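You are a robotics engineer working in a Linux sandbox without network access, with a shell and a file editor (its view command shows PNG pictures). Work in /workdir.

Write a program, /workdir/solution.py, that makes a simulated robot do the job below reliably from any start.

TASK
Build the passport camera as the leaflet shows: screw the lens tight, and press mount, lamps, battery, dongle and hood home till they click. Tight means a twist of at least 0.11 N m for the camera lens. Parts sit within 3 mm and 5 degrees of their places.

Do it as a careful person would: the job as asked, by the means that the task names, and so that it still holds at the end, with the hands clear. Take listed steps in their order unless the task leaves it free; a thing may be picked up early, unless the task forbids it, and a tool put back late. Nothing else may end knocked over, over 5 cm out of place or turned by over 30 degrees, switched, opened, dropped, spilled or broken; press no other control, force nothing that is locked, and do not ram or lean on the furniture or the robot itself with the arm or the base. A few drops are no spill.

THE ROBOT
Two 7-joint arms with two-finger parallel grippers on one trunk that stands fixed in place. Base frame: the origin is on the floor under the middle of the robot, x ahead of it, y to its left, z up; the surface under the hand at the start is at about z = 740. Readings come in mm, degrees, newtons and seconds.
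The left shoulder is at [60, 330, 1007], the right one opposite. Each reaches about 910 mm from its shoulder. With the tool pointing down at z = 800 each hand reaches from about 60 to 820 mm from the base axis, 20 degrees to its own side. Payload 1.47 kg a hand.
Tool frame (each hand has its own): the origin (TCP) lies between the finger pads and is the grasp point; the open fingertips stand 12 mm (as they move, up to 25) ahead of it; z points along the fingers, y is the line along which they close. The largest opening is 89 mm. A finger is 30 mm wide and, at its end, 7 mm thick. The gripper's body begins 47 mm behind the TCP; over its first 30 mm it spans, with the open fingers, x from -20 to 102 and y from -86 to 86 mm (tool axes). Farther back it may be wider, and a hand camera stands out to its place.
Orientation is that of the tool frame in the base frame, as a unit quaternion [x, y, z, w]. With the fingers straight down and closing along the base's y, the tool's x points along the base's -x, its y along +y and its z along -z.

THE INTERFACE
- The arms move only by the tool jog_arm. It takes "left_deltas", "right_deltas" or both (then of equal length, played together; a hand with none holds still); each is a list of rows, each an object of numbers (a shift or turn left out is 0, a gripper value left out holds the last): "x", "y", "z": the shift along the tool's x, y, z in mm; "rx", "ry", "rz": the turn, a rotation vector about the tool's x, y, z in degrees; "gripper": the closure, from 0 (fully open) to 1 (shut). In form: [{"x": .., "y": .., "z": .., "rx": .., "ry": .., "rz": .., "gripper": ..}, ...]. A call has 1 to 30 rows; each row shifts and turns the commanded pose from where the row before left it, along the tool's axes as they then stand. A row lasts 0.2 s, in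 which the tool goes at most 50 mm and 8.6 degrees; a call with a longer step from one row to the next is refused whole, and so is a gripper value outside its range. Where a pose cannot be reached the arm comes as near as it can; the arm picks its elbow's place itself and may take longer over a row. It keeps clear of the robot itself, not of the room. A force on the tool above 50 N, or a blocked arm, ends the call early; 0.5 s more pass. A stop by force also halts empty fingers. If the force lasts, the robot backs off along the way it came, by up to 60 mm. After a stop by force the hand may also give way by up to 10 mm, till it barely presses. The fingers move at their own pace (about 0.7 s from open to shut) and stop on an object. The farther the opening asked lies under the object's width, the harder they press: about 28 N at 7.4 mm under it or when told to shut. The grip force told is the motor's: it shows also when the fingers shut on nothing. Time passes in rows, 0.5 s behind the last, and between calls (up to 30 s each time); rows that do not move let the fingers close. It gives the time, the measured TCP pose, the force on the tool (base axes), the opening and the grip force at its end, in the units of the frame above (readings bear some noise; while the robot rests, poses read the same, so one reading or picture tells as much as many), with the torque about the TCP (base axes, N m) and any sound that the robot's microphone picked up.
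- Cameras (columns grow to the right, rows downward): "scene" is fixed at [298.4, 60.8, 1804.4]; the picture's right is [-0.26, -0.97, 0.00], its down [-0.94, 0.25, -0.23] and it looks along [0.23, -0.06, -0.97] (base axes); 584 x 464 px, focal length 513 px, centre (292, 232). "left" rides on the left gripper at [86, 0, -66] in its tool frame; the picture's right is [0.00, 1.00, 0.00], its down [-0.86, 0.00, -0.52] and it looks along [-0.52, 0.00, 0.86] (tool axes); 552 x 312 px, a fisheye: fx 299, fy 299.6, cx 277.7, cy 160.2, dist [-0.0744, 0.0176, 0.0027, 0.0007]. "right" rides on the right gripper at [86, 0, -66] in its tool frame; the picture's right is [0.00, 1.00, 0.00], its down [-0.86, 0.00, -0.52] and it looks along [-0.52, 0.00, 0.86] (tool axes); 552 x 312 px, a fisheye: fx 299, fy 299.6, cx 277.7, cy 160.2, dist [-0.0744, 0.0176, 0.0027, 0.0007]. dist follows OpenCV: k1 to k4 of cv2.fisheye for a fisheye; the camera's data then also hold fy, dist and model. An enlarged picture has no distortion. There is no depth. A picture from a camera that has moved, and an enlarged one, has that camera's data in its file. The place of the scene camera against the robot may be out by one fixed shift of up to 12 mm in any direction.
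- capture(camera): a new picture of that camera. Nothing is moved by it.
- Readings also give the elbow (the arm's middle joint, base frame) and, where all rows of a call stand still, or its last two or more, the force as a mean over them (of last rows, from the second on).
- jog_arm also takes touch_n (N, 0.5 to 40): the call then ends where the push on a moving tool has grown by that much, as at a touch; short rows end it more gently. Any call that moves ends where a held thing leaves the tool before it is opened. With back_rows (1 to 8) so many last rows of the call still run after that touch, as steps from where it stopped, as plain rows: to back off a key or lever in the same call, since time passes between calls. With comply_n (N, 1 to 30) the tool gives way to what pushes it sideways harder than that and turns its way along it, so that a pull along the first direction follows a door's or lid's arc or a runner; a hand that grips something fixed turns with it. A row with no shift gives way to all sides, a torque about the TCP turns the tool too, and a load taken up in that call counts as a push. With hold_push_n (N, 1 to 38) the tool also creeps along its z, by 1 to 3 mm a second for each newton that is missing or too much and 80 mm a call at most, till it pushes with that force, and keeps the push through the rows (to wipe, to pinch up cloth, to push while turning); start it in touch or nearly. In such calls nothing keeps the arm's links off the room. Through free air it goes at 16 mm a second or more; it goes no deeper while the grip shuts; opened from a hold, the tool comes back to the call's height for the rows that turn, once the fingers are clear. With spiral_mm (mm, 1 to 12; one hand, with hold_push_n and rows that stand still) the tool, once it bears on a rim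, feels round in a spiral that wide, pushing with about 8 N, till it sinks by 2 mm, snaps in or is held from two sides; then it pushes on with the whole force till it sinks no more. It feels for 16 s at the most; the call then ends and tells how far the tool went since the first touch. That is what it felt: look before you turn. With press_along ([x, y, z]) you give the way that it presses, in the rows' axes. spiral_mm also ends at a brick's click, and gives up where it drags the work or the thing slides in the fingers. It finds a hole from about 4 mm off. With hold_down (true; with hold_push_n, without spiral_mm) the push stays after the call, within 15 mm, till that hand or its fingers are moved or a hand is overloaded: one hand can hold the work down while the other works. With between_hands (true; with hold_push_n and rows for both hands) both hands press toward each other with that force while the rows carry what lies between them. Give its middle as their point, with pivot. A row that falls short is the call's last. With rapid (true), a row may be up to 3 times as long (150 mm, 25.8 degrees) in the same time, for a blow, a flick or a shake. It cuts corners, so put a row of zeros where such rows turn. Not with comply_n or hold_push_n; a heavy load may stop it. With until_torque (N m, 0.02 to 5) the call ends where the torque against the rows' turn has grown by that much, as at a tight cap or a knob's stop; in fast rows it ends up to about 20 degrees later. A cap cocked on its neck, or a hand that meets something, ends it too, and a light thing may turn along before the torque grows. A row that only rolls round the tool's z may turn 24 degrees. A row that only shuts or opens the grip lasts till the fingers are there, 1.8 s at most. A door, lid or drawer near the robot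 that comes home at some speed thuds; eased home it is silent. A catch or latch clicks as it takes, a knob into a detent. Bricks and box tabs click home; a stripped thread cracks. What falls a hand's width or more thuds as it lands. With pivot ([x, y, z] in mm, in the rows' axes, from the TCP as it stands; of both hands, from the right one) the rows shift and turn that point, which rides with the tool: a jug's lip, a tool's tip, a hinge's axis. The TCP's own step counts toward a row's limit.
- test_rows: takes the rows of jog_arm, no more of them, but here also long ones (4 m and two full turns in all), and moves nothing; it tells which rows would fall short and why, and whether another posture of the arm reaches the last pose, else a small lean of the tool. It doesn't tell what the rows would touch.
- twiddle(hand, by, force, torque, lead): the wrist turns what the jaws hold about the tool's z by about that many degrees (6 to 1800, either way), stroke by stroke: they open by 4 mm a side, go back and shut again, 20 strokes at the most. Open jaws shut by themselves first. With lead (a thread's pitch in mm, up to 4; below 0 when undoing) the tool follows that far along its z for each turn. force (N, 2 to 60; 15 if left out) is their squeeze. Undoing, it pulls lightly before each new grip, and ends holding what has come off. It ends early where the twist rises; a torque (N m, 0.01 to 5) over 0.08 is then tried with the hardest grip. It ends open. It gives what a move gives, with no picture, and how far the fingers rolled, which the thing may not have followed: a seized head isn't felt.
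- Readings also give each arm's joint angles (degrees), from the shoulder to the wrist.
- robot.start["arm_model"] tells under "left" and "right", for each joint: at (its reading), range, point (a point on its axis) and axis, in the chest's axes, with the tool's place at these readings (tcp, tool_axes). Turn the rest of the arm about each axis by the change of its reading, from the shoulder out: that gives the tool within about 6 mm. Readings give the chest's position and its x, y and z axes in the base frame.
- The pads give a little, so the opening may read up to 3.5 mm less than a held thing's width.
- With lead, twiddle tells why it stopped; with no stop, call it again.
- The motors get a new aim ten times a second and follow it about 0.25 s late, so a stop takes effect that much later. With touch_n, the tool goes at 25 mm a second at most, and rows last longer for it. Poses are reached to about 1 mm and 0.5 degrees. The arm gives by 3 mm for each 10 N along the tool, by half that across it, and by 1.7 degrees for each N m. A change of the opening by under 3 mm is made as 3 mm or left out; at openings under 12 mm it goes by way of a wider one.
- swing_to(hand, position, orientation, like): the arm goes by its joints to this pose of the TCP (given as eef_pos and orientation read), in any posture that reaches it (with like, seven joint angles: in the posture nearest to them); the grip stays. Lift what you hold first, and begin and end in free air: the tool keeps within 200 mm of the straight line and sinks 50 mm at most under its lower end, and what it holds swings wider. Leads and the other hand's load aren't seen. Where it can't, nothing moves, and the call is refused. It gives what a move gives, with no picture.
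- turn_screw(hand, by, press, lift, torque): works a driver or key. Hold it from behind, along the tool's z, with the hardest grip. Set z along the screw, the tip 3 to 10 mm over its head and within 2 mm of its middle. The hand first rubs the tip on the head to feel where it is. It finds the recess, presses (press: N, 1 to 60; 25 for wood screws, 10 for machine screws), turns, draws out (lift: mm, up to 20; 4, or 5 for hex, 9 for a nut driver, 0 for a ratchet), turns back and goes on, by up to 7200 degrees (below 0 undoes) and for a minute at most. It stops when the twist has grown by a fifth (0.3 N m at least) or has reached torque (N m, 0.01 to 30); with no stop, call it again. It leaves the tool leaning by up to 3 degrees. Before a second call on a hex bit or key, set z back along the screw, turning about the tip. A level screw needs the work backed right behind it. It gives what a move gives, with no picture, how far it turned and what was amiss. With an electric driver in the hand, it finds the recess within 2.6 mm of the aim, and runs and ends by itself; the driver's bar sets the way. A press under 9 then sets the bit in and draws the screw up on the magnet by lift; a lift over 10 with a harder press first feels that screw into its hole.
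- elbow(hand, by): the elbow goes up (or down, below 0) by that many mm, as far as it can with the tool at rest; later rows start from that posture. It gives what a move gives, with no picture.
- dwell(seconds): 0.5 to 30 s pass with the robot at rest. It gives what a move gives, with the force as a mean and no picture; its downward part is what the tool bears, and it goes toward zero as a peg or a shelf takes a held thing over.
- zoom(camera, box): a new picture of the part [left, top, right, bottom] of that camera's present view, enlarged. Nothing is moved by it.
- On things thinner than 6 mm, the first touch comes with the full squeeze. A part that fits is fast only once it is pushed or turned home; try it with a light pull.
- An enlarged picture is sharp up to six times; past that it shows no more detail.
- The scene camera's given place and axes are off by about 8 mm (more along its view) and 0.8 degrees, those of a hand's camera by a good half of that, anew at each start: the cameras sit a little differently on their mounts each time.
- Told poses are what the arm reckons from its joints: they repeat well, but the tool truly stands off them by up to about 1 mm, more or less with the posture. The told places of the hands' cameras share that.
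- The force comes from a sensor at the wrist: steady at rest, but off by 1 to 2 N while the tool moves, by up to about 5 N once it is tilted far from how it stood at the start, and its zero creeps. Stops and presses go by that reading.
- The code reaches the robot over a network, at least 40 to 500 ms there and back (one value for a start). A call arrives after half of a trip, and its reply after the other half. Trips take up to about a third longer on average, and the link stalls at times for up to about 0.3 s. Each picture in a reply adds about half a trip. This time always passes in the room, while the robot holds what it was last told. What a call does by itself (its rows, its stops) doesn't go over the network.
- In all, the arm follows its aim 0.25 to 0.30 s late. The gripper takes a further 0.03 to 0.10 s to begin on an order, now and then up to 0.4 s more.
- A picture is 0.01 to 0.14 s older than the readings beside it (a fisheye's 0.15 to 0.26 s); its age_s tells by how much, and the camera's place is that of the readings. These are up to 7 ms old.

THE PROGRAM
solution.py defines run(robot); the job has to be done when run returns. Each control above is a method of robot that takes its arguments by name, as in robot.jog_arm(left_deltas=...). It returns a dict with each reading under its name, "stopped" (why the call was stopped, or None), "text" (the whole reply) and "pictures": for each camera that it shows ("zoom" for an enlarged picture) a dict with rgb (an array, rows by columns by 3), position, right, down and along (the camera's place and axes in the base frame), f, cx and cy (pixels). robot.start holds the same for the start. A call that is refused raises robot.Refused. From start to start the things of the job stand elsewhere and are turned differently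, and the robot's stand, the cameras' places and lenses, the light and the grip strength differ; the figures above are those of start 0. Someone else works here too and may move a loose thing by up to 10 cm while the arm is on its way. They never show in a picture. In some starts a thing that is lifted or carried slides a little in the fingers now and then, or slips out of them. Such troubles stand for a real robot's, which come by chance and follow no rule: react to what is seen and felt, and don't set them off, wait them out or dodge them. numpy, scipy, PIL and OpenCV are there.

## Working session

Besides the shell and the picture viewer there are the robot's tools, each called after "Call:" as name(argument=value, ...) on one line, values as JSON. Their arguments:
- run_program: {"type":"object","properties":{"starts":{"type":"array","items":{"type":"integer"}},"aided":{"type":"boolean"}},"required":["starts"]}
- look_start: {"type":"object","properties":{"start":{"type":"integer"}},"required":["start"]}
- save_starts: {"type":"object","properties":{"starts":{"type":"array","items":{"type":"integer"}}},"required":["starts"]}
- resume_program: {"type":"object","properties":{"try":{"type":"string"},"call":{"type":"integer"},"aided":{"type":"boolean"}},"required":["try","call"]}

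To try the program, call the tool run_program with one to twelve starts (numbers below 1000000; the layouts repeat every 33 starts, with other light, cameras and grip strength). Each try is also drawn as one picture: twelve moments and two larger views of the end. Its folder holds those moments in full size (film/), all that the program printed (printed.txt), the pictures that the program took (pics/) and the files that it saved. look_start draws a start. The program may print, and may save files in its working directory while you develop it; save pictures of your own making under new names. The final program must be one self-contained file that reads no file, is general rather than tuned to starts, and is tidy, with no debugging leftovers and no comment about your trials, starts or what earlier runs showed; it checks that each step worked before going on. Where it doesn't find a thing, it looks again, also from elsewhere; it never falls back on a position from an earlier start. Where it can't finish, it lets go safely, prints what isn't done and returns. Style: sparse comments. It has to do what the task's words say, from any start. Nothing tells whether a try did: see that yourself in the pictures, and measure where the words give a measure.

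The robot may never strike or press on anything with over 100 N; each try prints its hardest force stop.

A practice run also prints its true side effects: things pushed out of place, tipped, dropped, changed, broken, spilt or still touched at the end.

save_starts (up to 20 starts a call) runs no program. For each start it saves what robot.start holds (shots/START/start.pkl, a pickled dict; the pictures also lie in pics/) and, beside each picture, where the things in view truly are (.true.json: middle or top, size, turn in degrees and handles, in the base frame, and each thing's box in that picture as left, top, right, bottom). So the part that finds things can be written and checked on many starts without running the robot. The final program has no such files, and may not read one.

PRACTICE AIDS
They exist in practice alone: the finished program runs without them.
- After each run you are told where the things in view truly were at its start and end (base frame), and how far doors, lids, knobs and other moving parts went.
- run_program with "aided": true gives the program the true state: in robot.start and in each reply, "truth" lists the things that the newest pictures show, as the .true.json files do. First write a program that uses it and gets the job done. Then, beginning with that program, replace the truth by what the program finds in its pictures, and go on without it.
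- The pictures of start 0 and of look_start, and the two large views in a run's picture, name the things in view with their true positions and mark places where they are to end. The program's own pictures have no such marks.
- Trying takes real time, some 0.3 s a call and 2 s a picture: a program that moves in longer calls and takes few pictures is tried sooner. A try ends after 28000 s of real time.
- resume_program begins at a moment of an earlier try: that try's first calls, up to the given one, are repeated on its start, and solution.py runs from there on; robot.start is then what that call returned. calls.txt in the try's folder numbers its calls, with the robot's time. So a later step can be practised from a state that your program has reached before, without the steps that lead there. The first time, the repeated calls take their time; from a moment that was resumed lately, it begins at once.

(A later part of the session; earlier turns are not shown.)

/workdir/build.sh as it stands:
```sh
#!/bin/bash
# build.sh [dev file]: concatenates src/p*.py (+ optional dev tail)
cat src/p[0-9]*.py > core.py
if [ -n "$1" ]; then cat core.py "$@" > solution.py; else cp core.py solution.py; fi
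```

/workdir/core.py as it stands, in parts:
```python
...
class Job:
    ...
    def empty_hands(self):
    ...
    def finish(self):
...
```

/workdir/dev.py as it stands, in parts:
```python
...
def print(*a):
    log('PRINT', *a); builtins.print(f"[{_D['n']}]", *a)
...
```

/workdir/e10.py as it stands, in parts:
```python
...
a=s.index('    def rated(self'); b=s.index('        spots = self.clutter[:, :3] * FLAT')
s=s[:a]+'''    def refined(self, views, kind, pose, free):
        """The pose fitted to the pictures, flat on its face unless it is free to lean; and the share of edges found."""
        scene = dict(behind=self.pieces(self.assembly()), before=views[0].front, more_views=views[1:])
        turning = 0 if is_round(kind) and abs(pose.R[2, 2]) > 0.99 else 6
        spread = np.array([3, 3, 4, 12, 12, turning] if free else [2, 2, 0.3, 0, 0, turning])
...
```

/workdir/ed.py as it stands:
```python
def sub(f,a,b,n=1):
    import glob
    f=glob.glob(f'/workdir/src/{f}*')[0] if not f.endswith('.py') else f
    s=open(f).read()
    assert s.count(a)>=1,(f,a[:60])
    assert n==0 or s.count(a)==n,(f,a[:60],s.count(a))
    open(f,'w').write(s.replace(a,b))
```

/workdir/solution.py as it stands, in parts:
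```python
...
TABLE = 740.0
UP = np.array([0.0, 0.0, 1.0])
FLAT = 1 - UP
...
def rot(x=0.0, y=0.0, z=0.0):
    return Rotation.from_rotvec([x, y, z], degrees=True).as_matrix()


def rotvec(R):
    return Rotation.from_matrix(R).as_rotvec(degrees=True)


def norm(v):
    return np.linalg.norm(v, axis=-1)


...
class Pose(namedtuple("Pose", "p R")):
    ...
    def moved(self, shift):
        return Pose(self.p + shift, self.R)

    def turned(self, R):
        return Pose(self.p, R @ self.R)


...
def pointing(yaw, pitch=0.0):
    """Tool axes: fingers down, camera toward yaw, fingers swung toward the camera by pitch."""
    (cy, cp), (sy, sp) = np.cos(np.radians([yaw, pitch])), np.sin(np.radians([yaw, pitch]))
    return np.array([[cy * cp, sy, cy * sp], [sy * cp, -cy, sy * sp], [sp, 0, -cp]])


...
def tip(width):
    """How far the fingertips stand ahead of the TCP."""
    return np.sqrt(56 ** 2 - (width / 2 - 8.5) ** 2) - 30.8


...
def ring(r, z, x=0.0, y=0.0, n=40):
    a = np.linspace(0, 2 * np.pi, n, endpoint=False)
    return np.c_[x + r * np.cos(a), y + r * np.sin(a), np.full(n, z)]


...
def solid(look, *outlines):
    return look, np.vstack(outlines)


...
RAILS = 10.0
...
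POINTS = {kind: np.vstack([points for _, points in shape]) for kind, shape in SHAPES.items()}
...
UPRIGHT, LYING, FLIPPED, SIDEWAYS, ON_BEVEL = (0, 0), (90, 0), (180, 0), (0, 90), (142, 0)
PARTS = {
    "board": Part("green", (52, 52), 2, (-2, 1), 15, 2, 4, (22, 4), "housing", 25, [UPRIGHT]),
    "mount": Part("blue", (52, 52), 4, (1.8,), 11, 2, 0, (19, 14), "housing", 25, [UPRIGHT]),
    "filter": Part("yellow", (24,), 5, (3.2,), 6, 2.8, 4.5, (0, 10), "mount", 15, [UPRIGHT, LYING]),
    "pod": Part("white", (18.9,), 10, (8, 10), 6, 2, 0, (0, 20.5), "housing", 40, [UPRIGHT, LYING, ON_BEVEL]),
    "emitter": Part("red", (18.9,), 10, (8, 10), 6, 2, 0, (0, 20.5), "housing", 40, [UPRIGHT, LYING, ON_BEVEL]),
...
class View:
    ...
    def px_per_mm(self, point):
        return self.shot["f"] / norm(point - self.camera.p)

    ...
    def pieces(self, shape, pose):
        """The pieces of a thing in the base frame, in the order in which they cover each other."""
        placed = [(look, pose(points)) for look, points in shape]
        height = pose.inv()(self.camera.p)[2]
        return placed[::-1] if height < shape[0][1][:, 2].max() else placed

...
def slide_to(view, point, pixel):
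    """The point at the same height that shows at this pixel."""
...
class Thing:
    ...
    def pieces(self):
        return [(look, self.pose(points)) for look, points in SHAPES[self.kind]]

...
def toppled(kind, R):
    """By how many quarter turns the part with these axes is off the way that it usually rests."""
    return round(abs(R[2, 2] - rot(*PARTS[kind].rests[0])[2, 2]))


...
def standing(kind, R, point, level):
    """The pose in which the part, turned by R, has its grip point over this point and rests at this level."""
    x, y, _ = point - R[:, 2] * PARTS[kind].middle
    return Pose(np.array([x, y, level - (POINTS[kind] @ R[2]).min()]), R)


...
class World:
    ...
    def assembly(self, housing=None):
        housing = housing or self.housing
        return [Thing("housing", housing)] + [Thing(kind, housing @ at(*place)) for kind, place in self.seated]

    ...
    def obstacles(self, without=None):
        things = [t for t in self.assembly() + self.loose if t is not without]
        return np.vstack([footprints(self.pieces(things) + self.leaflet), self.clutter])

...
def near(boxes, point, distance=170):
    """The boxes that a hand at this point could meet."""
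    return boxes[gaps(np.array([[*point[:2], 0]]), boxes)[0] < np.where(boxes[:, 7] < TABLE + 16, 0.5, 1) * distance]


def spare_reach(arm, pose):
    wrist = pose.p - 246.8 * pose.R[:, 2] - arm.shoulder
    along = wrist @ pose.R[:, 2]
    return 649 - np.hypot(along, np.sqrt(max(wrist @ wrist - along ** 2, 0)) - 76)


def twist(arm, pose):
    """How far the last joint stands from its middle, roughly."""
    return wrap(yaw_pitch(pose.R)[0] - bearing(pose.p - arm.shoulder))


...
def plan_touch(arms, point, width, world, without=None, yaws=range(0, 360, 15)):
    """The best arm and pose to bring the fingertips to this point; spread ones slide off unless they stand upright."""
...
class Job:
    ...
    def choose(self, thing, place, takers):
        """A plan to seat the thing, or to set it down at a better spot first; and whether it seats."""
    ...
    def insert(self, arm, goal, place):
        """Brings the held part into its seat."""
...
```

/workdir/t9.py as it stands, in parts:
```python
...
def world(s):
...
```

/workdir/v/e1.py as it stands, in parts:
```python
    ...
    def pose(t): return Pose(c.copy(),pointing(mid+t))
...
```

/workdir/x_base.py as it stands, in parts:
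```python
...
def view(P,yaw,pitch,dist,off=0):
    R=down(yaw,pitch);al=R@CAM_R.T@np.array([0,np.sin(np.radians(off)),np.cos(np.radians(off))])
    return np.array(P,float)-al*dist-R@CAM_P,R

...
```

```bash
cd /workdir && cat src/p4_world.py
```

```text
# ---------------------------------------------------------------- the table and what is on it

class Thing:
    def __init__(self, kind, pose, score=1.0):
        self.kind, self.pose, self.score = kind, pose, score

    @property
    def middle(self):
        return self.pose([0, 0, PARTS[self.kind].middle])

    @property
    def bottom(self):
        return self.pose(POINTS[self.kind])[:, 2].min()

    @property
    def leaning(self):
        """Whether it rests on none of its faces."""
        up = self.pose.R[2]
        if is_round(self.kind):
            return all(abs(np.degrees(np.arccos(np.clip(up[2], -1, 1))) - tilt) > 4.5 for tilt, _ in PARTS[self.kind].rests)
        return np.abs(up).max() < np.cos(np.radians(4.5))

    @property
    def plain(self):
        """Whether it was seen so clearly that no second look is needed."""
        return self.score > 1.1 and not (toppled(self.kind, self.pose.R) or self.leaning)

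    def pieces(self):
        return [(look, self.pose(points)) for look, points in SHAPES[self.kind]]

    def alike(self, things, distance):
        return [t for t in things if t.kind == self.kind and norm((t.middle - self.middle) * FLAT) < distance]


def is_round(kind):
    return len(PARTS[kind].widths) == 1


def toppled(kind, R):
    """By how many quarter turns the part with these axes is off the way that it usually rests."""
    return round(abs(R[2, 2] - rot(*PARTS[kind].rests[0])[2, 2]))


def distinct(things, count=8):
    """The best scored of the things, one of each pose."""
    kept = []
    for thing in sorted(things, key=lambda t: -t.score):
        axis = 2 * is_round(thing.kind)
        if all(norm(thing.middle - t.middle) + 20 * norm(thing.pose.R[:, axis:] - t.pose.R[:, axis:]).max() > 3 for t in kept):
            kept.append(thing)
    return kept[:count]


def standing(kind, R, point, level):
    """The pose in which the part, turned by R, has its grip point over this point and rests at this level."""
    x, y, _ = point - R[:, 2] * PARTS[kind].middle
    return Pose(np.array([x, y, level - (POINTS[kind] @ R[2]).min()]), R)


def resting(kind, rest, point, level, step):
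    R = rot(*rest)
    upright = abs(R[2, 2]) > 0.9
    span = 360 if not upright else step if is_round(kind) else 180
    return [standing(kind, rot(z=yaw) @ R, point, level) for yaw in range(0, span, step)]


def footprints(pieces):
    """Upright rounded boxes round the pieces: x, y, cos, sin, half sizes, radius, top."""
    boxes = []
    for _, points in pieces:
        if np.ptp(points[:, 2]) > 0.5:
            flat = np.float32(points[:, :2])
            (x, y), (a, b), turn = cv2.minAreaRect(flat)
            r = min(a, b) / 2 if cv2.contourArea(cv2.convexHull(flat)) < 0.82 * a * b else 0
            boxes.append([x, y, np.cos(np.radians(turn)), np.sin(np.radians(turn)),
                          a / 2 - r, b / 2 - r, r, points[:, 2].max()])
    return np.reshape(boxes, (-1, 8))


def gaps(points, boxes):
    """Distance from each point to each box."""
    x, y, c, s, hx, hy, r, top = boxes.T
    dx, dy = points[:, :1] - x, points[:, 1:2] - y
    u, v = np.abs(dx * c + dy * s) - hx, np.abs(dy * c - dx * s) - hy
    flat = np.hypot(np.maximum(u, 0), np.maximum(v, 0)) + np.minimum(np.maximum(u, v), 0) - r
    up = points[:, 2:3] - top
    return np.hypot(np.maximum(flat, 0), np.maximum(up, 0)) + np.minimum(np.maximum(flat, up), 0)


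def plan_grid(height):
    x, y = np.meshgrid(1039 - 2.0 * np.arange(400), 619 - 2.0 * np.arange(620), indexing="ij")
    return np.stack([x, y, np.full_like(x, height)], -1)


def shown(view, points, known=()):
    """Where the points lie in the picture, and which of them show there."""
    u = view.project(points)
    column, row = np.moveaxis(np.clip(np.rint(u), 0, view.size - 1).astype(int), -1, 0)
    hidden = cv2.dilate(view.paint([*view.front, *known], tuple(view.size)), np.ones((5, 5)))
    return u, (row, column), view.inside(u, 2) & (hidden[row, column] == 0)


def plan_view(views, height):
    """The views merged into one from straight above, true at this height."""
    grid = plan_grid(height)
    rgb, best = np.tile(np.float32(TABLE_GREEN), (*grid.shape[:2], 1)), np.full(grid.shape[:2], np.inf)
    for view in views:
        u, _, seen = shown(view, grid)
        distance = norm(grid - view.camera.p)
        take = seen & (distance < best)
        rgb[take], best[take] = view.sample(u)[take], distance[take]
    return View(dict(rgb=rgb / 2, position=[640, 0, height + 1e5], right=[0, -1, 0], down=[-1, 0, 0],
                     along=[0, 0, -1], f=5e4, cx=310, cy=200), gain=2)


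class World:
    def __init__(self):
        self.housing = None
        self.leaflet = []
        self.seated = []
        self.loose = []
        self.letdowns = []
        self.clutter = np.zeros((0, 8))

    def assembly(self, housing=None):
        housing = housing or self.housing
        return [Thing("housing", housing)] + [Thing(kind, housing @ at(*place)) for kind, place in self.seated]

    def pieces(self, things):
        return [piece for thing in things for piece in thing.pieces()]

    def scenery(self):
        return self.pieces(self.assembly()) + self.leaflet

    def obstacles(self, without=None):
        things = [t for t in self.assembly() + self.loose if t is not without]
        return np.vstack([footprints(self.pieces(things) + self.leaflet), self.clutter])

    def steps_left(self):
        steps = [[item for item in step if item not in self.seated] for step in STEPS]
        return [step for step in steps if step]

    def next_seats(self, kind):
        return [self.housing @ at(*place) for step in self.steps_left()[:1] for other, place in step if other == kind]

    def level(self, point):
        x, y, _ = self.housing.inv()(point)
        return TABLE + 26 if abs(x) < 115 and abs(y) < 77.5 else TABLE

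    def levels(self, thing):
        """The heights at which the thing may rest about where it was seen."""
        boxes = footprints(self.pieces(self.assembly()))
        under = gaps(thing.middle[None] * FLAT, boxes)[0] < 0.4 * min(PARTS[thing.kind].widths)
        rails = [TABLE + RAILS] * (thing.kind == "board")
        seats = [round(seat.p[2]) for seat in self.next_seats(thing.kind) if norm((seat.p - thing.middle) * FLAT) < 15]
        return sorted({*map(self.level, thing.middle + ring(25, 0, n=8)), *np.rint(boxes[under, 7]), *rails, *seats})

    def refined(self, views, kind, pose, free):
        """The pose fitted to the pictures, flat on its face unless it is free to lean; and the share of edges found."""
        scene = dict(behind=self.pieces(self.assembly()), before=views[0].front, more_views=views[1:])
        turning = 0 if is_round(kind) and abs(pose.R[2, 2]) > 0.99 else 6
        spread = np.array([3, 3, 4, 12, 12, turning] if free else [2, 2, 0.3, 0, 0, turning])
        pose, _ = fit_pose(views[0], kind, pose, spread, 5 if free else 2.5, **scene)
        pose = by_pin_holes(views[0], kind, pose) if kind in ("board", "mount") else pose
        return fit_pose(views[0], kind, pose, 0.6 * spread, 1.5, **scene)

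    def rated(self, view, former, poses, slide, free=False):
        """The best of these poses in the picture, scored by its colours, its edges and the way that it lay before."""
        kind = former.kind
        pose, colours = match(view, kind, poses, slide, self.scenery())
        pose, share = self.refined([view], kind, pose, free)
        girth = cv2.arcLength(cv2.convexHull(np.float32(view.project(pose(POINTS[kind])))), True)
        coverage = min(len(outline(view, SHAPES[kind], pose, before=view.front)[0]) * EDGE_STEP / (0.7 * girth), 1)
        thing = Thing(kind, pose)
        odds = 0.04 * (pose.R[:, 2] @ former.pose.R[:, 2] - 1) - 0.08 * bool(toppled(kind, pose.R)) - 0.12 * thing.leaning
        thing.score = share * coverage + colours / 2 + odds
        return thing

    def guesses(self, view, thing):
        """The ways in which the thing may lie, by one picture from close by; the best first."""
        kind, found = thing.kind, []
        for rest in PARTS[kind].rests:
            if not any(guess.plain for guess in found):
                for level in self.levels(thing):
                    poses = resting(kind, rest, thing.middle, level, 6)
                    found += [self.rated(view, thing, poses[i:i + 4], 22) for i in range(0, len(poses), 4)]
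        if kind == "dongle":
            best = distinct(found)[0].pose
            found += [self.rated(view, thing, [pose], 2) for pose in (thing.pose, best @ Pose(53.5 * UP, rot(x=180)))]
        found = distinct(found)
        props = gaps(found[0].pose(POINTS[kind][::4]) * FLAT, self.obstacles(thing))
        if not found[0].plain and props.min() < 22:
            tilts = [rot(*axis) for angle in (15, 35) for axis in ring(angle, 0, n=8)]
            seeds = [[t.pose] for t in found] + [[standing(kind, R @ t.pose.R, t.middle, t.bottom) for R in tilts] for t in found]
            found += [guess for guess in (self.rated(view, thing, poses, 22, True) for poses in seeds) if guess.leaning]
        return distinct(found)

    def settle(self, thing, views, guesses):
        """Gives the thing the guessed pose that agrees best with all the pictures."""
        poses = [self.refined(views, thing.kind, guess.pose, guess.leaning)[0] for guess in guesses]
        scores = [np.mean([self.rated(view, thing, [pose], 3).score for view in views]) for pose in poses]
        if max(scores) < 0.47:
            raise Setback(f"the {thing.kind} is not where it was")
        thing.pose = poses[np.argmax(scores)]
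        spots = self.clutter[:, :3] * FLAT
        self.clutter = self.clutter[gaps(spots, footprints(thing.pieces())).min(1) > 9]

    def find_housing(self, views):
        poses = [at(600, 0, TABLE, yaw) for yaw in range(0, 360, 4)]
        guesses = [match(plan_view(views, TABLE + 28), "housing", poses, 300)[0], self.housing]
        fits = [fit_pose(view, "housing", pose, [4, 4, 0, 0, 0, 2], 6, before=self.pieces(self.assembly(pose)[1:]) + view.front)
                for pose in guesses if pose for view in views if shown(view, pose(ring(70, 26)))[2].mean() > 0.6]
        pose, share = max(fits, key=lambda fit: fit[1], default=(None, 0))
        if share < 0.55:
            raise Setback("the housing is not in sight")
        self.housing = pose

    def find_seat(self, view, place, base, cover=()):
        """Finds the housing anew from close by; gives the pose of a place on it, in line with the base part."""
        cover = [*view.front, *cover]
        housing, share = refit(view, "housing", self.housing, [3, 3, 0.7, 0, 0, 1], before=self.pieces(self.assembly()[1:]) + cover)
        if share < 0.35:
            raise Setback("the housing is not where it was")
        self.housing = housing.moved((TABLE - housing.p[2]) * UP)
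        seat, assembly = housing @ at(*place), self.assembly(housing)
        for rank, thing in enumerate(assembly[1:], 1):
            if thing.kind == base:
                pose, share = fit_pose(view, base, thing.pose, [1, 1, 2 if base == "lens" else 0.2, 0, 0, 0.5], 1.5,
                                       behind=self.pieces(assembly[:rank]), before=self.pieces(assembly[rank + 1:]) + cover)
                if share > 0.4:
                    seat = seat.moved((pose.p - thing.pose.p) * FLAT)
        return seat

    def find_leaflet(self, views):
        """Its foot is the long straight border with paper behind it and none before it."""
        plan = plan_view(views, TABLE)
        housing = plan.paint(Thing("housing", self.housing).pieces(), tuple(plan.size))
        housing = cv2.dilate(housing, np.ones((5, 5))) > 0
        paper = np.float32(plan.colours(1)["white"] * ~housing)
        bare = np.float32(np.maximum(plan.colours(1)["table"], housing))
        grid = np.moveaxis(np.mgrid[-180:130:2, -560:560:4, 0:1][..., 0], 0, -1)
        best = (0.3, None)
        for yaw in np.arange(-30, 30.1, 1.0):
            frame = at(800, 0, TABLE, yaw)
            u = np.float32(plan.project(frame(grid)))
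            behind, before = (cv2.blur(cv2.remap(m, u, None, cv2.INTER_LINEAR), (1, 5)) for m in (paper, bare))
            _, score, _, (j, i) = cv2.minMaxLoc(cv2.blur(behind[6:] * before[:-6], (85, 1)))
            if score > best[0]:
                best = (score, (frame, grid[i + 3, 0, 0], j, 1 - before[min(i + 8, len(grid) - 1)]))
        if best[1] is None:
            if self.leaflet:
                return
            raise Setback("the leaflet is not in sight")
        frame, foot, j, covered = best[1]
        right, left = (grid[0, j + s * np.cumsum(covered[j::s][:75] - 0.6).argmax(), 1] for s in (-1, 1))
        half = max(left - right, 380) / 2 + 8
        frame = frame @ at(foot, (left + right) / 2, 0)
        self.leaflet = [solid("paper", frame(slab(95 - z / 4, half, z - 20, 95 + z / 4 - 10)),
                              frame(slab(95 - z / 4, half, z, 95 + z / 4 - 10))) for z in range(20, 300, 20)]

    def sightings(self, view, kind):
        """Blobs of the part's colour in one view that its shape fits."""
        part, known = PARTS[kind], self.scenery()
        colours = LOOKS[part.colour][0] + {"filter": ("teal",), "battery": ("yellow",)}.get(kind, ())
        free = telling(known + view.front, colours)[view.paint(known + view.front, tuple(view.size))]
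        free = cv2.erode(np.uint8(free), np.ones((3, 3)))
        blur = 0.3 * min(part.widths) * view.shot["f"] / (view.camera.p[2] - TABLE)
        evidence = np.float32(sum(view.colours(1)[c] for c in colours) * free)
        _, patches, extents, _ = cv2.connectedComponentsWithStats(np.uint8(evidence > 0.5))
        blobs = cv2.GaussianBlur(evidence, (0, 0), blur)
        peaks = (blobs == cv2.dilate(blobs, np.ones((2 * int(2 * blur) + 1,) * 2))) & (blobs > 0.25)
        for row, column in np.argwhere(peaks):
            pixel = np.array([column, row])
            point = slide_to(view, np.append(view.camera.p[:2], TABLE + 10), pixel)
            level = self.level(point) + RAILS * (kind == "board")
            point = slide_to(view, point + UP * (level - TABLE), pixel)
            if 280 < point[0] < 990 and abs(point[1]) < 620 and view.inside(pixel, 2 * blur):
                pose, score = max((match(view, kind, resting(kind, rest, point, level, 30), 14, known)
                                   for rest in part.rests[:None if self.seated else 1]),
                                  key=lambda m: m[1] - 0.25 * bool(toppled(kind, m[0].R)))
                patch = patches[row, column]
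                sprawling = patch and extents[patch, 2:4].max() > 2.2 * max(part.widths) * view.px_per_mm(point) * (1 + (kind == "dongle"))
                aside = norm((point - view.camera.p)[:2]) / 2000
                yield Thing(kind, pose, score - 0.5 * sprawling - aside)

    def doubt(self, thing):
        """What speaks against a sighting: pods look like any glint, and some places have let the hand down."""
        letdowns = len(thing.alike(self.letdowns, 25))
        return 0.5 * (thing.kind == "pod") + 0.25 * (letdowns + bool(toppled(thing.kind, thing.pose.R)))

    def find_parts(self, views):
        wanted = [kind for step in self.steps_left() for kind, _ in step]
        seen = [thing for kind in set(wanted) for view in views for thing in self.sightings(view, kind)]
        seen += [Thing("hood", *match(view, "hood", [seat], 10)) for seat in self.next_seats("hood")
                 for view in views if shown(view, seat(POINTS["hood"]))[2].all()]
        votes = [sum(max(other.score + 0.1, 0) for other in thing.alike(seen, 15) if other is not thing) for thing in seen]
        for thing, vote in zip(seen, votes):
            thing.score += 0.3 * min(vote, 1.2)
        self.loose = []
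        for thing in sorted(seen, key=lambda t: self.doubt(t) - t.score):
            apart = all(norm((thing.middle - t.middle)[:2]) > 0.42 * (max(PARTS[t.kind].widths) + 22) for t in self.loose)
            if apart and thing.score > -0.1 and thing.kind in wanted:
                wanted.remove(thing.kind)
                self.loose.append(thing)

    def find_clutter(self, views):
        grid = plan_grid(TABLE + 5)[30:-20, 10:-10]
        known = self.pieces(self.assembly() + self.loose) + self.leaflet
        bare, covered = np.zeros((2, *grid.shape[:2]))
        for view in views:
            _, pixels, seen = shown(view, grid, known)
            weight = seen / norm(grid - view.camera.p) ** 6
            table = view.colours(1)["table"][pixels]
            bare, covered = bare + weight * table, covered + weight * (1 - table)
        covered = cv2.morphologyEx(np.uint8(covered > 1.5 * bare), cv2.MORPH_OPEN, np.ones((2, 2)))
        spots = grid[::3, ::3][covered[::3, ::3] > 0]
        spots = spots[gaps(spots * [1, 1, 0], footprints(known)).min(1) > 7]
        boards = [t.middle for t in self.loose if t.kind == "board"]
        self.clutter = np.reshape([[x, y, 1, 0, 0, 0, 4, TABLE + (RAILS - 0.5 if any(norm(b - [x, y, z]) < 150 for b in boards) else 15)]
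                                   for x, y, z in spots], (-1, 8))

    def update(self, views):
        self.find_housing(views)
        self.find_leaflet(views)
        self.find_parts(views)
        self.find_clutter(views)


def squared(kind, R, way):
    """The part's axes R, turned so that the side that faces most nearly this way faces it squarely."""
    side = way @ R
    side = R @ (side * (FLAT if is_round(kind) and abs(side[2]) < 0.7 else np.abs(side) == np.abs(side).max()))
    side /= norm(side)
    return rot(*np.degrees(np.cross(side, way)) / np.sinc(np.arccos(min(side @ way, 1)) / np.pi)) @ R


def centred(grip, thing):
    """The thing's pose in the tool once the fingers have squared it and brought it between them."""
    hold, middle = grip.inv() @ thing.pose, PARTS[thing.kind].middle
    R = squared(thing.kind, hold.R, np.array([0.0, 1.0, 0.0]))
    return Pose(hold([0, 0, middle]) * [1, 0, 1] - R[:, 2] * middle, R)
```

```bash
cd /workdir && cat src/p5_plan.py
```

```text
# ---------------------------------------------------------------- planning

PITCHES = (0, 7, -7, 14, -14, 22, -22, 30, -30, 38, -38, 45, -45, 52, -52)
LOOK_RISE = 50.0
Plan = namedtuple("Plan", "cost arm grip width opening goal")


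@lru_cache(None)
def hand_points(opening):
    """Points on the hand, each with the room that it needs."""
    t, h = tip(opening), opening / 2
    points = [(x, h + y, t - z, 0) for x in (-15, -7.5, 0, 7.5, 15) for y in (0, 7) for z in (0, 8)]
    points += [(x, h + y, t - z, 0.5) for x, y in ((15, 7), (-15, 7), (8, 14), (-8, 14)) for z in (10, 20, 32)]
    points += [(x, y, z, 5) for x in (-20, 20) for y, z in
               ((h + 20, t - 45), (h / 2 + 42, -38), (h * 0.7 + 56, -48), (h * 0.7 + 56, -68))]
    points += [(x, y, z, 8) for x, z in ((26, -47), (-26, -47), (38, -100), (-38, -100), (38, -150), (-38, -150))
               for y in (0, 26, 52)]
    points += [(x, y, z, 9) for x, z in ((-58, -88), (-58, -130), (75, -66), (88, -66), (102, -68), (112, -85), (112, -105))
               for y in (0, 16)]
    points += [(x, y, z, 10) for r, depth in ((55, -195), (100, -250)) for x, y, z in ring(r, depth, n=12) if y > -1]
    return np.unique(np.vstack([points, np.multiply(points, [1, -1, 1, 1])]), axis=0)


def room(pose, points, boxes):
    """The room left between these points of the tool and the table, and each of the boxes near them."""
    placed = pose(points[:, :3])
    return np.append((gaps(placed, boxes) - points[:, 3:]).min(0), (placed[:, 2] - points[:, 3]).min() - TABLE)


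def near(boxes, point, distance=170):
    """The boxes that a hand at this point could meet."""
    return boxes[gaps(np.array([[*point[:2], 0]]), boxes)[0] < np.where(boxes[:, 7] < TABLE + 16, 0.5, 1) * distance]


def spare_reach(arm, pose):
    wrist = pose.p - 246.8 * pose.R[:, 2] - arm.shoulder
    along = wrist @ pose.R[:, 2]
    return 649 - np.hypot(along, np.sqrt(max(wrist @ wrist - along ** 2, 0)) - 76)


def twist(arm, pose):
    """How far the last joint stands from its middle, roughly."""
    return wrap(yaw_pitch(pose.R)[0] - bearing(pose.p - arm.shoulder))


def strain(arm, pose, opening, boxes, rise):
    """How awkward a pose is; infinite where the hand cannot take it or rise from it."""
    pitch, turn = abs(yaw_pitch(pose.R)[1]), abs(twist(arm, pose))
    spare = min(spare_reach(arm, pose), spare_reach(arm, pose.moved(rise * UP)))
    if spare < 5 or turn > 140 - 0.7 * pitch:
        return np.inf
    left = room(pose, hand_points(round(opening)), boxes)
    if left.min() < 0.3:
        return np.inf
    crowding = min(np.exp(-left / 3).sum(), 1.5 * np.exp(-left.min() / 3))
    return (turn / 110) ** 2 + 4 * np.exp((5 - spare) / 12) + 2 * crowding + pitch / 30


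def tool_over(point, yaw, pitch, width, offset):
    """The pose with the fingertips' lowest edge at this point's height, their middle by offset up the slope from it."""
    R = pointing(yaw, pitch)
    anchor = R @ [-offset * np.sign(pitch), 0, tip(width)]
    lowest = R @ [-15 * np.sign(pitch), 0, tip(width)]
    return Pose(point - [anchor[0], anchor[1], lowest[2]], R)


def sides(thing):
    """The yaws of the tool at which the fingers meet two sides of the thing, each with the width."""
    part, R = PARTS[thing.kind], thing.pose.R
    if is_round(thing.kind):
        found = [(yaw, part.widths[0]) for yaw in (range(0, 180, 15) if abs(R[2, 2]) > 0.9 else [bearing(R[:, 2])])]
    else:
        found = [(bearing(R[:, i]) + 90, part.widths[i]) for i in (0, 1) if abs(R[2, i]) < 0.6]
    return [(yaw + flip, width) for yaw, width in found for flip in (0, 180)]


def grips(thing):
    """The usual ways to take a thing: pose of the tool, width, and a cost."""
    part = PARTS[thing.kind]
    for (yaw, width), pitch, (rank, low) in product(sides(thing), PITCHES, enumerate(part.lows)):
        if abs(pitch) <= (part.lean + 20 if thing.kind == "board" else 60):
            offset = min(abs(pitch) * 15 / 35, 15)
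            if thing.kind == "filter":
                # So low a ring slips out under the pads unless it lies near their lowest corner.
                offset, low = 10, max(low - 5 * np.sin(np.radians(abs(pitch))), 1.2)
            point = np.append(thing.middle[:2], thing.bottom + low)
            yield tool_over(point, yaw, pitch, width, offset), width, rank + width / 25


def rescue_grips(thing):
    """Ways to take a thing that lies badly: shallow, near an edge of the pads, or by its ends."""
    ways, axis, length = sides(thing), thing.pose.R[:, 2], POINTS[thing.kind][:, 2].max()
    if abs(axis[2]) < 0.3 and abs(length - 2 * PARTS[thing.kind].middle) < 2:
        ways += [(bearing(axis) + turn, length) for turn in (90, -90)]
    for (yaw, width), pitch, offset, depth in product(ways, PITCHES, (0, 5, -5, 10, -10), (7, 4.5, 2, -0.5)):
        R = pointing(yaw, pitch)
        yield Pose(thing.middle - R @ [offset, 0, tip(width) - depth], R), width, width / 25 + abs(offset) / 8 + (7 - depth) ** 2 / 10


def openings(width):
    return min(width + 14, OPEN), min(width + 7, OPEN)


def reachable_grips(arms, thing, world, ways=grips):
    boxes = near(world.obstacles(thing), thing.middle)
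    for arm, (grip, width, cost) in product(arms, list(ways(thing))):
        for rank, opening in enumerate(openings(width)):
            extra = strain(arm, grip, opening, boxes, LOOK_RISE)
            if extra < np.inf and room(grip, hand_points(round(width)), boxes).min() > 0:
                yield Plan(cost + rank + extra + arm.reluctance(grip), arm, grip, width, opening, None)
                break


def carried(hold, slack=0):
    """The tool's pitches that bring a face of the held thing down, to within slack; each with the thing's axes at yaw 0."""
    upright = np.degrees(np.arctan2(hold.R[0, 2], -hold.R[2, 2]))
    for flat in wrap(upright + np.arange(0, 360, 90)):
        for pitch in {flat, np.clip(flat, -30, 48)}:
            if abs(pitch) < 59 and abs(pitch - flat) <= slack:
                yield pitch, pointing(0, pitch) @ hold.R


def cheapest(options):
    return min(options, key=lambda plan: plan.cost, default=None)


def plan_seating(arms, thing, seat, world):
    """The best way to take the thing straight to its seat, or None."""
    part = PARTS[thing.kind]
    boxes = near(world.obstacles(thing), seat.p)
    known, best = {}, None
    for plan in sorted(reachable_grips(arms, thing, world), key=lambda plan: plan.cost):
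        if best and plan.cost > best.cost:
            break
        hold = centred(plan.grip, thing)
        for pitch, R in carried(hold):
            if R[2, 2] < 0.9 or abs(pitch) > part.lean + 0.1:
                continue
            fitting = bearing(seat.R[:, 0]) - bearing(R[:, 0])
            for yaw in range(0, 360, 15) if is_round(thing.kind) else (fitting, fitting + 180):
                goal = Pose(seat.p, rot(z=yaw) @ R)
                tool = (goal @ hold.inv()).moved(part.drop * UP)
                key = (plan.arm.hand, round(yaw), round(pitch), round(tool.p[2]), plan.width)
                if key not in known:
                    known[key] = strain(plan.arm, tool, openings(plan.width)[1], boxes, part.rim + 14)
                cost = plan.cost + known[key] + abs(twist(plan.arm, tool) - twist(plan.arm, plan.grip)) / 200
                if cost < (best.cost if best else np.inf):
                    best = plan._replace(cost=cost, goal=goal)
    return best


def free_spots(world, thing, towards, count=5):
    """Bare places on the table, well apart, near this point."""
    spots = np.mgrid[380:680:20, -400:401:20, TABLE:TABLE + 1].reshape(3, -1).T
    gap = gaps(spots, world.obstacles(thing)).min(1)
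    cost = norm(spots - towards) / 100 + np.maximum(110 - gap, 0) / 12 + 100 * (gap < 45)
    chosen = []
    for spot in spots[np.argsort(cost)]:
        if all(norm(spot - other) > 90 for other in chosen):
            chosen.append(spot)
            if len(chosen) == count:
                break
    return chosen


def way_out(world, thing):
    """The shift along the ground that brings the thing farthest from what stands round it."""
    boxes = world.obstacles(thing)
    boxes, start = boxes[boxes[:, 7] > thing.bottom + 3], thing.middle * FLAT
    return max(ring(40, 0, n=16), key=lambda way: np.minimum(gaps(start + np.outer([0.3, 0.6, 1], way), boxes).min(1), 70).sum())


def settings_down(plan, thing, spot, boxes, R):
    """The ways to set the gripped thing down on a spot, with its axes R at any yaw, each with a cost."""
    hold = centred(plan.grip, thing)
    for yaw in range(0, 360, 30):
        goal = standing(thing.kind, rot(z=yaw) @ R, spot, TABLE)
        tool = (goal @ hold.inv()).moved((PARTS[thing.kind].drop * (thing.kind == "board") + 0.5) * UP)
        cost = strain(plan.arm, tool, plan.width + 14, boxes, 30)
        if cost < np.inf:
            yield plan._replace(cost=plan.cost + cost + abs(twist(plan.arm, tool) - twist(plan.arm, plan.grip)) / 200, goal=goal)


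def plan_relay(arms, takers, thing, seat, world):
    """The best way to set the thing down where it can be taken anew for its seat, or None."""
    starts = sorted(reachable_grips(takers, thing, world), key=lambda plan: plan.cost)
    kinds = {}
    for plan in starts:
        kinds.setdefault((plan.arm.hand, round(yaw_pitch(plan.grip.R)[1])), plan)
    others, best = copy(world), None
    others.loose = [t for t in world.loose if t is not thing]
    for spot in free_spots(world, thing, np.array([520, (thing.middle[1] + 2 * seat.p[1]) / 3, TABLE])):
        boxes, outcomes = near(world.obstacles(thing), spot), {}
        for plan in kinds.values():
            for _, R in carried(centred(plan.grip, thing)):
                for option in [] if toppled(thing.kind, R) else settings_down(plan, thing, spot, boxes, R):
                    axes = option.goal.R[:, 2] if is_round(thing.kind) else option.goal.R[:, ::2].ravel()
                    outcomes.setdefault(tuple(np.rint(axes * 1.4).astype(int)), []).append(option)
        for option in map(cheapest, outcomes.values()):
            onward = plan_seating(arms, Thing(thing.kind, option.goal), seat, others)
            if onward and option.cost + onward.cost < (best.cost if best else np.inf):
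                best = option._replace(cost=option.cost + onward.cost)
    return best


def plan_rescue(plans, thing, world):
    """The best of these grips by which to set the thing down in the open, as near to upright as may be; or None."""
    spots = [(spot, near(world.obstacles(thing), spot)) for spot in free_spots(world, thing, thing.middle - [120, 0, 0], 4)]
    options = []
    for plan in plans:
        for _, R in carried(centred(plan.grip, thing), 32):
            rest = squared(thing.kind, R, UP)
            options.append((plan._replace(cost=plan.cost + 20 * toppled(thing.kind, rest) + norm(rotvec(rest @ R.T)) / 12), R))
    best = None
    for plan, R in sorted(options, key=lambda option: option[0].cost):
        if best and plan.cost + 1 > best.cost:
            break
        found = [option._replace(cost=option.cost + rank / 2) for rank, (spot, boxes) in enumerate(spots)
                 for option in settings_down(plan, thing, spot, boxes, R)]
        best = cheapest(found + [best] * bool(best))
    return best


def plan_touch(arms, point, width, world, without=None, yaws=range(0, 360, 15)):
    """The best arm and pose to bring the fingertips to this point; spread ones slide off unless they stand upright."""
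    boxes = near(world.obstacles(without), point)
    options = [Plan(strain(arm, pose.moved(2 * UP), width, boxes, 25) + arm.reluctance(pose) + abs(pitch) * width / 25,
                    arm, pose, width, width, None)
               for yaw, pitch in product(yaws, PITCHES[:11])
               for pose in [tool_over(point, yaw, pitch, width, 15)] for arm in arms]
    return cheapest(plan for plan in options if plan.cost < np.inf)


def sweep(arm, a, b, step=36.0, turn=7.0):
    """Poses from a to b, eased at both ends, turning the way that the last joint allows."""
    (yaw, pitch), (end_yaw, end_pitch) = yaw_pitch(a.R), yaw_pitch(b.R)
    swing = twist(arm, b) - twist(arm, a) + wrap(bearing(b.p - arm.shoulder) - bearing(a.p - arm.shoulder))
    rest, end_rest = rotvec(pointing(yaw, pitch).T @ a.R), rotvec(pointing(end_yaw, end_pitch).T @ b.R)
    length = max(norm(b.p - a.p) / step, (np.hypot(swing, end_pitch - pitch) + norm(end_rest - rest)) / turn)
    if length < 0.002:
        return []
    weights = np.r_[0.35, 0.7, np.ones(int(np.ceil(max(length - 2.1, 0)))), 0.7, 0.35] if length > 0.7 else np.ones(1)
    return [Pose(a.p + s * (b.p - a.p), pointing(yaw + s * swing, pitch + s * (end_pitch - pitch))
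                 @ rot(*rest + s * (end_rest - rest))) for s in np.cumsum(weights) / weights.sum()]


def route(arm, start, goal, points, boxes):
    """Corners of a way from start to goal: up, across clear of everything, and down."""
    def raised(pose, z):
        while z > pose.p[2] and spare_reach(arm, pose.moved((z - pose.p[2]) * UP)) < 3:
            z -= 5
        return pose.moved(max(z - pose.p[2], 0) * UP)

    def drawn_in(pose, z, pull):
        return Pose(np.array([min(pose.p[0], max(pose.p[0] - pull, 400)), pose.p[1], z]), pose.R)

    boxes = boxes[(boxes[:, 7] > TABLE + 16)]
    least = min(2, spare_reach(arm, start) - 1.5)
    ways = sorted(product(range(0, 260, 12), (0, 50, 110, 200)), key=lambda o: o[0] + 0.45 * o[1])
    for floor, (rise, pull) in product((41, 15), ways):
        below = np.vstack([boxes, [600, 0, 1, 0, 900, 900, 0, TABLE + floor]])
        z = max(start.p[2], goal.p[2]) + rise
        corners = [raised(start, z), drawn_in(start, z, pull), drawn_in(goal, z, pull), raised(goal, z)]
        if all(spare_reach(arm, pose) > least and room(pose, points, below).min() > 8
               for a, b in zip(corners, corners[1:]) for pose in [a, *sweep(arm, a, b, 14, 7)]):
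            return [*corners, goal]
    raise Shortfall("no clear way there")
```

```bash
cd /workdir && cp -r src v/src_050 && cp core.py v/core_050.py && awk 'length>120{print FILENAME":"FNR": "length}' src/*.py | wc -l; python -m pyflakes core.py 2>&1 | head; python - <<'E'
import ast,re,collections
src=open('core.py').read(); t=ast.parse(src)
defs=[]
for n in ast.walk(t):
    if isinstance(n,(ast.FunctionDef,ast.ClassDef)): defs.append(n.name)
for n in t.body:
    if isinstance(n,ast.Assign):
        for x in ast.walk(n.targets[0]):
            if isinstance(x,ast.Name): defs.append(x.id)
for d in set(defs):
    if len(re.findall(r'\b'+d+r'\b',src))<2: print('unused',d)
for f in ast.walk(t):
    if isinstance(f,ast.FunctionDef):
        st={x.id for x in ast.walk(f) if isinstance(x,ast.Name) and isinstance(x.ctx,ast.Store)}|{a.arg for a in f.args.args}
        ld={x.id for x in ast.walk(f) if isinstance(x,ast.Name) and isinstance(x.ctx,ast.Load)}
        u=st-ld-{'_','self'}
        if u: print(f.name,u)
E
awk 'length>120{print FILENAME":"FNR": "$0}' src/*.py; cat ed.py
```

```text
26
python3.13: No module named pyflakes
unused __call__
unused __matmul__
src/p2_shapes.py:135:     "battery": Part("black", (34, 52), 11, (9.5,), 7, 4.2, 0, (0, 21.8), "housing", 32, [UPRIGHT, LYING, SIDEWAYS, FLIPPED]),
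src/p3_vision.py:257:         around = (cv2.dilate(canvas, cv2.getStructuringElement(cv2.MORPH_ELLIPSE, (2 * rim + 1,) * 2)) > 0) & (canvas == 0)
src/p3_vision.py:265:             best = (top, 2 * top / max(np.isin(looks, [*maps, "chrome"]).sum(), 1), pose.moved(slide_to(view, middle, goal) - middle))
src/p4_world.py:22:             return all(abs(np.degrees(np.arccos(np.clip(up[2], -1, 1))) - tilt) > 4.5 for tilt, _ in PARTS[self.kind].rests)
src/p4_world.py:51:         if all(norm(thing.middle - t.middle) + 20 * norm(thing.pose.R[:, axis:] - t.pose.R[:, axis:]).max() > 3 for t in kept):
src/p4_world.py:177:         odds = 0.04 * (pose.R[:, 2] @ former.pose.R[:, 2] - 1) - 0.08 * bool(toppled(kind, pose.R)) - 0.12 * thing.leaning
src/p4_world.py:196:             seeds = [[t.pose] for t in found] + [[standing(kind, R @ t.pose.R, t.middle, t.bottom) for R in tilts] for t in found]
src/p4_world.py:213:         fits = [fit_pose(view, "housing", pose, [4, 4, 0, 0, 0, 2], 6, before=self.pieces(self.assembly(pose)[1:]) + view.front)
src/p4_world.py:223:         housing, share = refit(view, "housing", self.housing, [3, 3, 0.7, 0, 0, 1], before=self.pieces(self.assembly()[1:]) + cover)
src/p4_world.py:231:                                        behind=self.pieces(assembly[:rank]), before=self.pieces(assembly[rank + 1:]) + cover)
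src/p4_world.py:284:                 sprawling = patch and extents[patch, 2:4].max() > 2.2 * max(part.widths) * view.px_per_mm(point) * (1 + (kind == "dongle"))
src/p4_world.py:298:         votes = [sum(max(other.score + 0.1, 0) for other in thing.alike(seen, 15) if other is not thing) for thing in seen]
src/p4_world.py:303:             apart = all(norm((thing.middle - t.middle)[:2]) > 0.42 * (max(PARTS[t.kind].widths) + 22) for t in self.loose)
src/p4_world.py:321:         self.clutter = np.reshape([[x, y, 1, 0, 0, 0, 4, TABLE + (RAILS - 0.5 if any(norm(b - [x, y, z]) < 150 for b in boards) else 15)]
src/p5_plan.py:20:     points += [(x, y, z, 9) for x, z in ((-58, -88), (-58, -130), (75, -66), (88, -66), (102, -68), (112, -85), (112, -105))
src/p5_plan.py:99:         yield Pose(thing.middle - R @ [offset, 0, tip(width) - depth], R), width, width / 25 + abs(offset) / 8 + (7 - depth) ** 2 / 10
src/p5_plan.py:117:     """The tool's pitches that bring a face of the held thing down, to within slack; each with the thing's axes at yaw 0."""
src/p5_plan.py:172:     return max(ring(40, 0, n=16), key=lambda way: np.minimum(gaps(start + np.outer([0.3, 0.6, 1], way), boxes).min(1), 70).sum())
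src/p5_plan.py:183:             yield plan._replace(cost=plan.cost + cost + abs(twist(plan.arm, tool) - twist(plan.arm, plan.grip)) / 200, goal=goal)
src/p5_plan.py:210:     spots = [(spot, near(world.obstacles(thing), spot)) for spot in free_spots(world, thing, thing.middle - [120, 0, 0], 4)]
src/p5_plan.py:215:             options.append((plan._replace(cost=plan.cost + 20 * toppled(thing.kind, rest) + norm(rotvec(rest @ R.T)) / 12), R))
src/p6_arm.py:110:         poses = [self.aim.moved(s * (goal.p - self.aim.p)).turned(rot(*s * turn)) for s in np.arange(1, count + 1) / count]
src/p6_arm.py:133:         shifts[0] = np.clip((self.force - self.zero) / 4 + (0 if anchor is None else anchor - self.pose.p), -2.5, 2.5) * FLAT
src/p7_task.py:130:         plan = (None if toppled(thing.kind, thing.pose.R) else self.choose(thing, place, self.arms)[0]) or plan_touch(self.arms, thing.middle + 15 * UP, 40, world, thing)
src/p7_task.py:144:             if plan.arm is arm and (thorough or norm(above.p - arm.aim.p) < 14 and norm(rotvec(above.R @ arm.aim.R.T)) < 20):
src/p7_task.py:333:         arm = min(self.arms, key=lambda arm: norm(arm.aim.p - centre) - 200 * min(spare_reach(arm, Pose(centre + 25 * UP, pointing(0))), 5))
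def sub(f,a,b,n=1):
    import glob
    f=glob.glob(f'/workdir/src/{f}*')[0] if not f.endswith('.py') else f
    s=open(f).read()
    assert s.count(a)>=1,(f,a[:60])
    assert n==0 or s.count(a)==n,(f,a[:60],s.count(a))
    open(f,'w').write(s.replace(a,b))
```

```bash
cd /workdir && cat > v/e22.py <<'E'
import sys; sys.path.insert(0,'/workdir')
from ed import sub
sub('p2','''"housing", 32, [UPRIGHT, LYING, SIDEWAYS, FLIPPED]),''','''"housing", 32,
                    [UPRIGHT, LYING, SIDEWAYS, FLIPPED]),''')
sub('p2','''             solid("mirror", ring(23.3, 24))],
}


POINTS''','''             solid("mirror", ring(23.3, 24))],
}
POINTS''')
sub('p3','''        around = (cv2.dilate(canvas, cv2.getStructuringElement(cv2.MORPH_ELLIPSE, (2 * rim + 1,) * 2)) > 0) & (canvas == 0)
''','''        around = (cv2.dilate(canvas, disc) > 0) & (canvas == 0)
''')
sub('p3','''    best = (-np.inf, 0.0, poses[0])
''','''    disc = cv2.getStructuringElement(cv2.MORPH_ELLIPSE, (2 * rim + 1,) * 2)
    best = (-np.inf, 0.0, poses[0])
''')
sub('p3','''            best = (top, 2 * top / max(np.isin(looks, [*maps, "chrome"]).sum(), 1), pose.moved(slide_to(view, middle, goal) - middle))
''','''            area = max(np.isin(looks, [*maps, "chrome"]).sum(), 1)
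            best = (top, 2 * top / area, pose.moved(slide_to(view, middle, goal) - middle))
''')
sub('p4','''            return all(abs(np.degrees(np.arccos(np.clip(up[2], -1, 1))) - tilt) > 4.5 for tilt, _ in PARTS[self.kind].rests)
''','''            tilt = np.degrees(np.arccos(np.clip(up[2], -1, 1)))
            return all(abs(tilt - rest) > 4.5 for rest, _ in PARTS[self.kind].rests)
''')
sub('p4','''.max() > 3 for t in kept):''','''.max() > 3
               for t in kept):''')
sub('p4','''        odds = 0.04 * (pose.R[:, 2] @ former.pose.R[:, 2] - 1) - 0.08 * bool(toppled(kind, pose.R)) - 0.12 * thing.leaning
''','''        agreement = pose.R[:, 2] @ former.pose.R[:, 2] - 1
        odds = 0.04 * agreement - 0.08 * bool(toppled(kind, pose.R)) - 0.12 * thing.leaning
''')
sub('p4','''            seeds = [[t.pose] for t in found] + [[standing(kind, R @ t.pose.R, t.middle, t.bottom) for R in tilts] for t in found]
''','''            seeds = [[t.pose] for t in found]
            seeds += [[standing(kind, R @ t.pose.R, t.middle, t.bottom) for R in tilts] for t in found]
''')
sub('p4','''[4, 4, 0, 0, 0, 2], 6, before=self.pieces''','''[4, 4, 0, 0, 0, 2], 6,
                         before=self.pieces''')
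sub('p4','''[3, 3, 0.7, 0, 0, 1], before=self.pieces''','''[3, 3, 0.7, 0, 0, 1],
                               before=self.pieces''')
sub('p4','''behind=self.pieces(assembly[:rank]), before=''','''behind=self.pieces(assembly[:rank]),
                                       before=''')
sub('p4','''                sprawling = patch and extents[patch, 2:4].max() > 2.2 * max(part.widths) * view.px_per_mm(point) * (1 + (kind == "dongle"))
''','''                longest = 2.2 * max(part.widths) * view.px_per_mm(point) * (1 + (kind == "dongle"))
                sprawling = patch and extents[patch, 2:4].max() > longest
''')
sub('p4','''if other is not thing) for thing in seen]''','''if other is not thing)
                 for thing in seen]''')
sub('p4','''.widths) + 22) for t in self.loose)''','''.widths) + 22)
                        for t in self.loose)''')
sub('p4','''        self.clutter = np.reshape([[x, y, 1, 0, 0, 0, 4, TABLE + (RAILS - 0.5 if any(norm(b - [x, y, z]) < 150 for b in boards) else 15)]
                                   for x, y, z in spots], (-1, 8))
''','''        tops = [TABLE + (RAILS - 0.5 if any(norm(board - spot) < 150 for board in boards) else 15) for spot in spots]
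        self.clutter = np.reshape([[x, y, 1, 0, 0, 0, 4, top] for (x, y, _), top in zip(spots, tops)], (-1, 8))
''')
sub('p5','''    points += [(x, y, z, 9) for x, z in ((-58, -88), (-58, -130), (75, -66), (88, -66), (102, -68), (112, -85), (112, -105))
               for y in (0, 16)]
''','''    points += [(x, y, z, 9) for y in (0, 16)
               for x, z in ((-58, -88), (-58, -130), (75, -66), (88, -66), (102, -68), (112, -85), (112, -105))]
''')
sub('p5','''        yield Pose(thing.middle - R @ [offset, 0, tip(width) - depth], R), width, width / 25 + abs(offset) / 8 + (7 - depth) ** 2 / 10
''','''        cost = width / 25 + abs(offset) / 8 + (7 - depth) ** 2 / 10
        yield Pose(thing.middle - R @ [offset, 0, tip(width) - depth], R), width, cost
''')
sub('p5','''"""The tool's pitches that bring a face of the held thing down, to within slack; each with the thing's axes at yaw 0."""''',
 '''"""The tool's pitches that bring a face of the held thing down, within slack; each with its axes at yaw 0."""''')
sub('p5','''    return max(ring(40, 0, n=16), key=lambda way: np.minimum''','''    return max(ring(40, 0, n=16),
               key=lambda way: np.minimum''')
sub('p5','''            yield plan._replace(cost=plan.cost + cost + abs(twist(plan.arm, tool) - twist(plan.arm, plan.grip)) / 200, goal=goal)
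''','''            turn = abs(twist(plan.arm, tool) - twist(plan.arm, plan.grip))
            yield plan._replace(cost=plan.cost + cost + turn / 200, goal=goal)
''')
sub('p5','''    spots = [(spot, near(world.obstacles(thing), spot)) for spot in free_spots''','''    spots = [(spot, near(world.obstacles(thing), spot))
             for spot in free_spots''')
sub('p5','''            options.append((plan._replace(cost=plan.cost + 20 * toppled(thing.kind, rest) + norm(rotvec(rest @ R.T)) / 12), R))
''','''            cost = plan.cost + 20 * toppled(thing.kind, rest) + norm(rotvec(rest @ R.T)) / 12
            options.append((plan._replace(cost=cost), R))
''')
sub('p6','''.turned(rot(*s * turn)) for s in np.arange''','''.turned(rot(*s * turn))
                 for s in np.arange''')
sub('p6','''        shifts = np.zeros((5, 3))
        shifts[0] = np.clip((self.force - self.zero) / 4 + (0 if anchor is None else anchor - self.pose.p), -2.5, 2.5) * FLAT
''','''        shifts, back = np.zeros((5, 3)), 0 if anchor is None else anchor - self.pose.p
        shifts[0] = np.clip((self.force - self.zero) / 4 + back, -2.5, 2.5) * FLAT
''')
sub('p7','''        plan = (None if toppled(thing.kind, thing.pose.R) else self.choose(thing, place, self.arms)[0]) or plan_touch(self.arms, thing.middle + 15 * UP, 40, world, thing)
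''','''        plan = None if toppled(thing.kind, thing.pose.R) else self.choose(thing, place, self.arms)[0]
        plan = plan or plan_touch(self.arms, thing.middle + 15 * UP, 40, world, thing)
''')
sub('p7','''            if plan.arm is arm and (thorough or norm(above.p - arm.aim.p) < 14 and norm(rotvec(above.R @ arm.aim.R.T)) < 20):
''','''            close = norm(above.p - arm.aim.p) < 14 and norm(rotvec(above.R @ arm.aim.R.T)) < 20
            if plan.arm is arm and (thorough or close):
''')
sub('p7','''        arm = min(self.arms, key=lambda arm: norm(arm.aim.p - centre) - 200 * min(spare_reach(arm, Pose(centre + 25 * UP, pointing(0))), 5))
''','''        above = Pose(centre + 25 * UP, pointing(0))
        arm = min(self.arms, key=lambda arm: norm(arm.aim.p - centre) - 200 * min(spare_reach(arm, above), 5))
''')
E
python v/e22.py && ./build.sh && awk 'length>120' solution.py | wc -l && python -c "import solution" && grep -n "#" solution.py | grep -v -e '-----' && cat res.py
```

```text
0
88:# Red, green, blue and spread of hue of each colour, once the table is balanced to TABLE_GREEN.
104:# The colours that a face may show, and the shade that its edges are sought by.
179:# Convex pieces, listed from the bottom up in each thing's own frame.
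202:# colour: what it is found by        widths: across its x and y (one if round)
203:# middle: height of the grip point   lows: heights of the fingertips over its underside
204:# rim, catch, drop: how far above home it meets its seat, comes to rest in it, may be let go
205:# press: opening of the fingertips that press it, and height of the face that they press
206:# base: what it is aimed at          lean: largest tilt of the tool at the seat
207:# rests: turns by which it may lie
223:# The leaflet's steps, with each part's place on the housing.
969:                # So low a ring slips out under the pads unless it lies near their lowest corner.
1227:        # The commanded pose is not told: it is reckoned from the rows and from the mean of the readings.
1329:        # The push has left the commanded pose about a millimetre deeper for each newton.
1394:    # ---- getting about
1460:    # ---- taking a part
1577:    # ---- seating a part
1607:            # A lens that meets its thread while gripped pries the mount loose, so it is let go just above.
1630:            # It stood on the rim, which tells how far it has slid in the fingers.
1672:    # ---- making it fast
1682:            # It clicks only when pressed itself, so the fingers reach down to its two corners without a pin.
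1722:        # Two grips crosswise right a lens that stands askew and tell where its axis is.
1772:    # ---- the whole
import sys,glob,re
for d in sorted(sum([glob.glob(f'runs/{a}*') for a in sys.argv[1:]],[])):
    print('##',d)
    for l in open(d+'/log.txt'):
        l=re.sub(' +',' ',l.strip())
        if l.startswith('!! MOVED'): last=l
        if l.startswith('!! DROPPED'): print('  DROP',last[9:].split(' [')[0],last.split('->')[1]) if 'last' in dir() else 0; last='!! MOVED same [->'
        elif l.startswith('PRINT') and 'DROP' not in l or 'Traceback' in l or 'REFUSED' in l or 'above 50' in l or l.startswith('drag('): print('   ',l[:120])
```

```bash
cd /workdir && python - <<'E'
from ed import sub
sub('p7','''    def finish(self):
        self.empty_hands()
''','''    def finish(self):
        with suppress(Setback):
            self.empty_hands()
''')
E
./build.sh && python -c "import solution" && cmp core.py solution.py && md5sum solution.py && grep -n -E "open\(|truth|pickle|DEV" solution.py
```

```text
be8ed225a895f3ded19c2f3df323c098  solution.py
```

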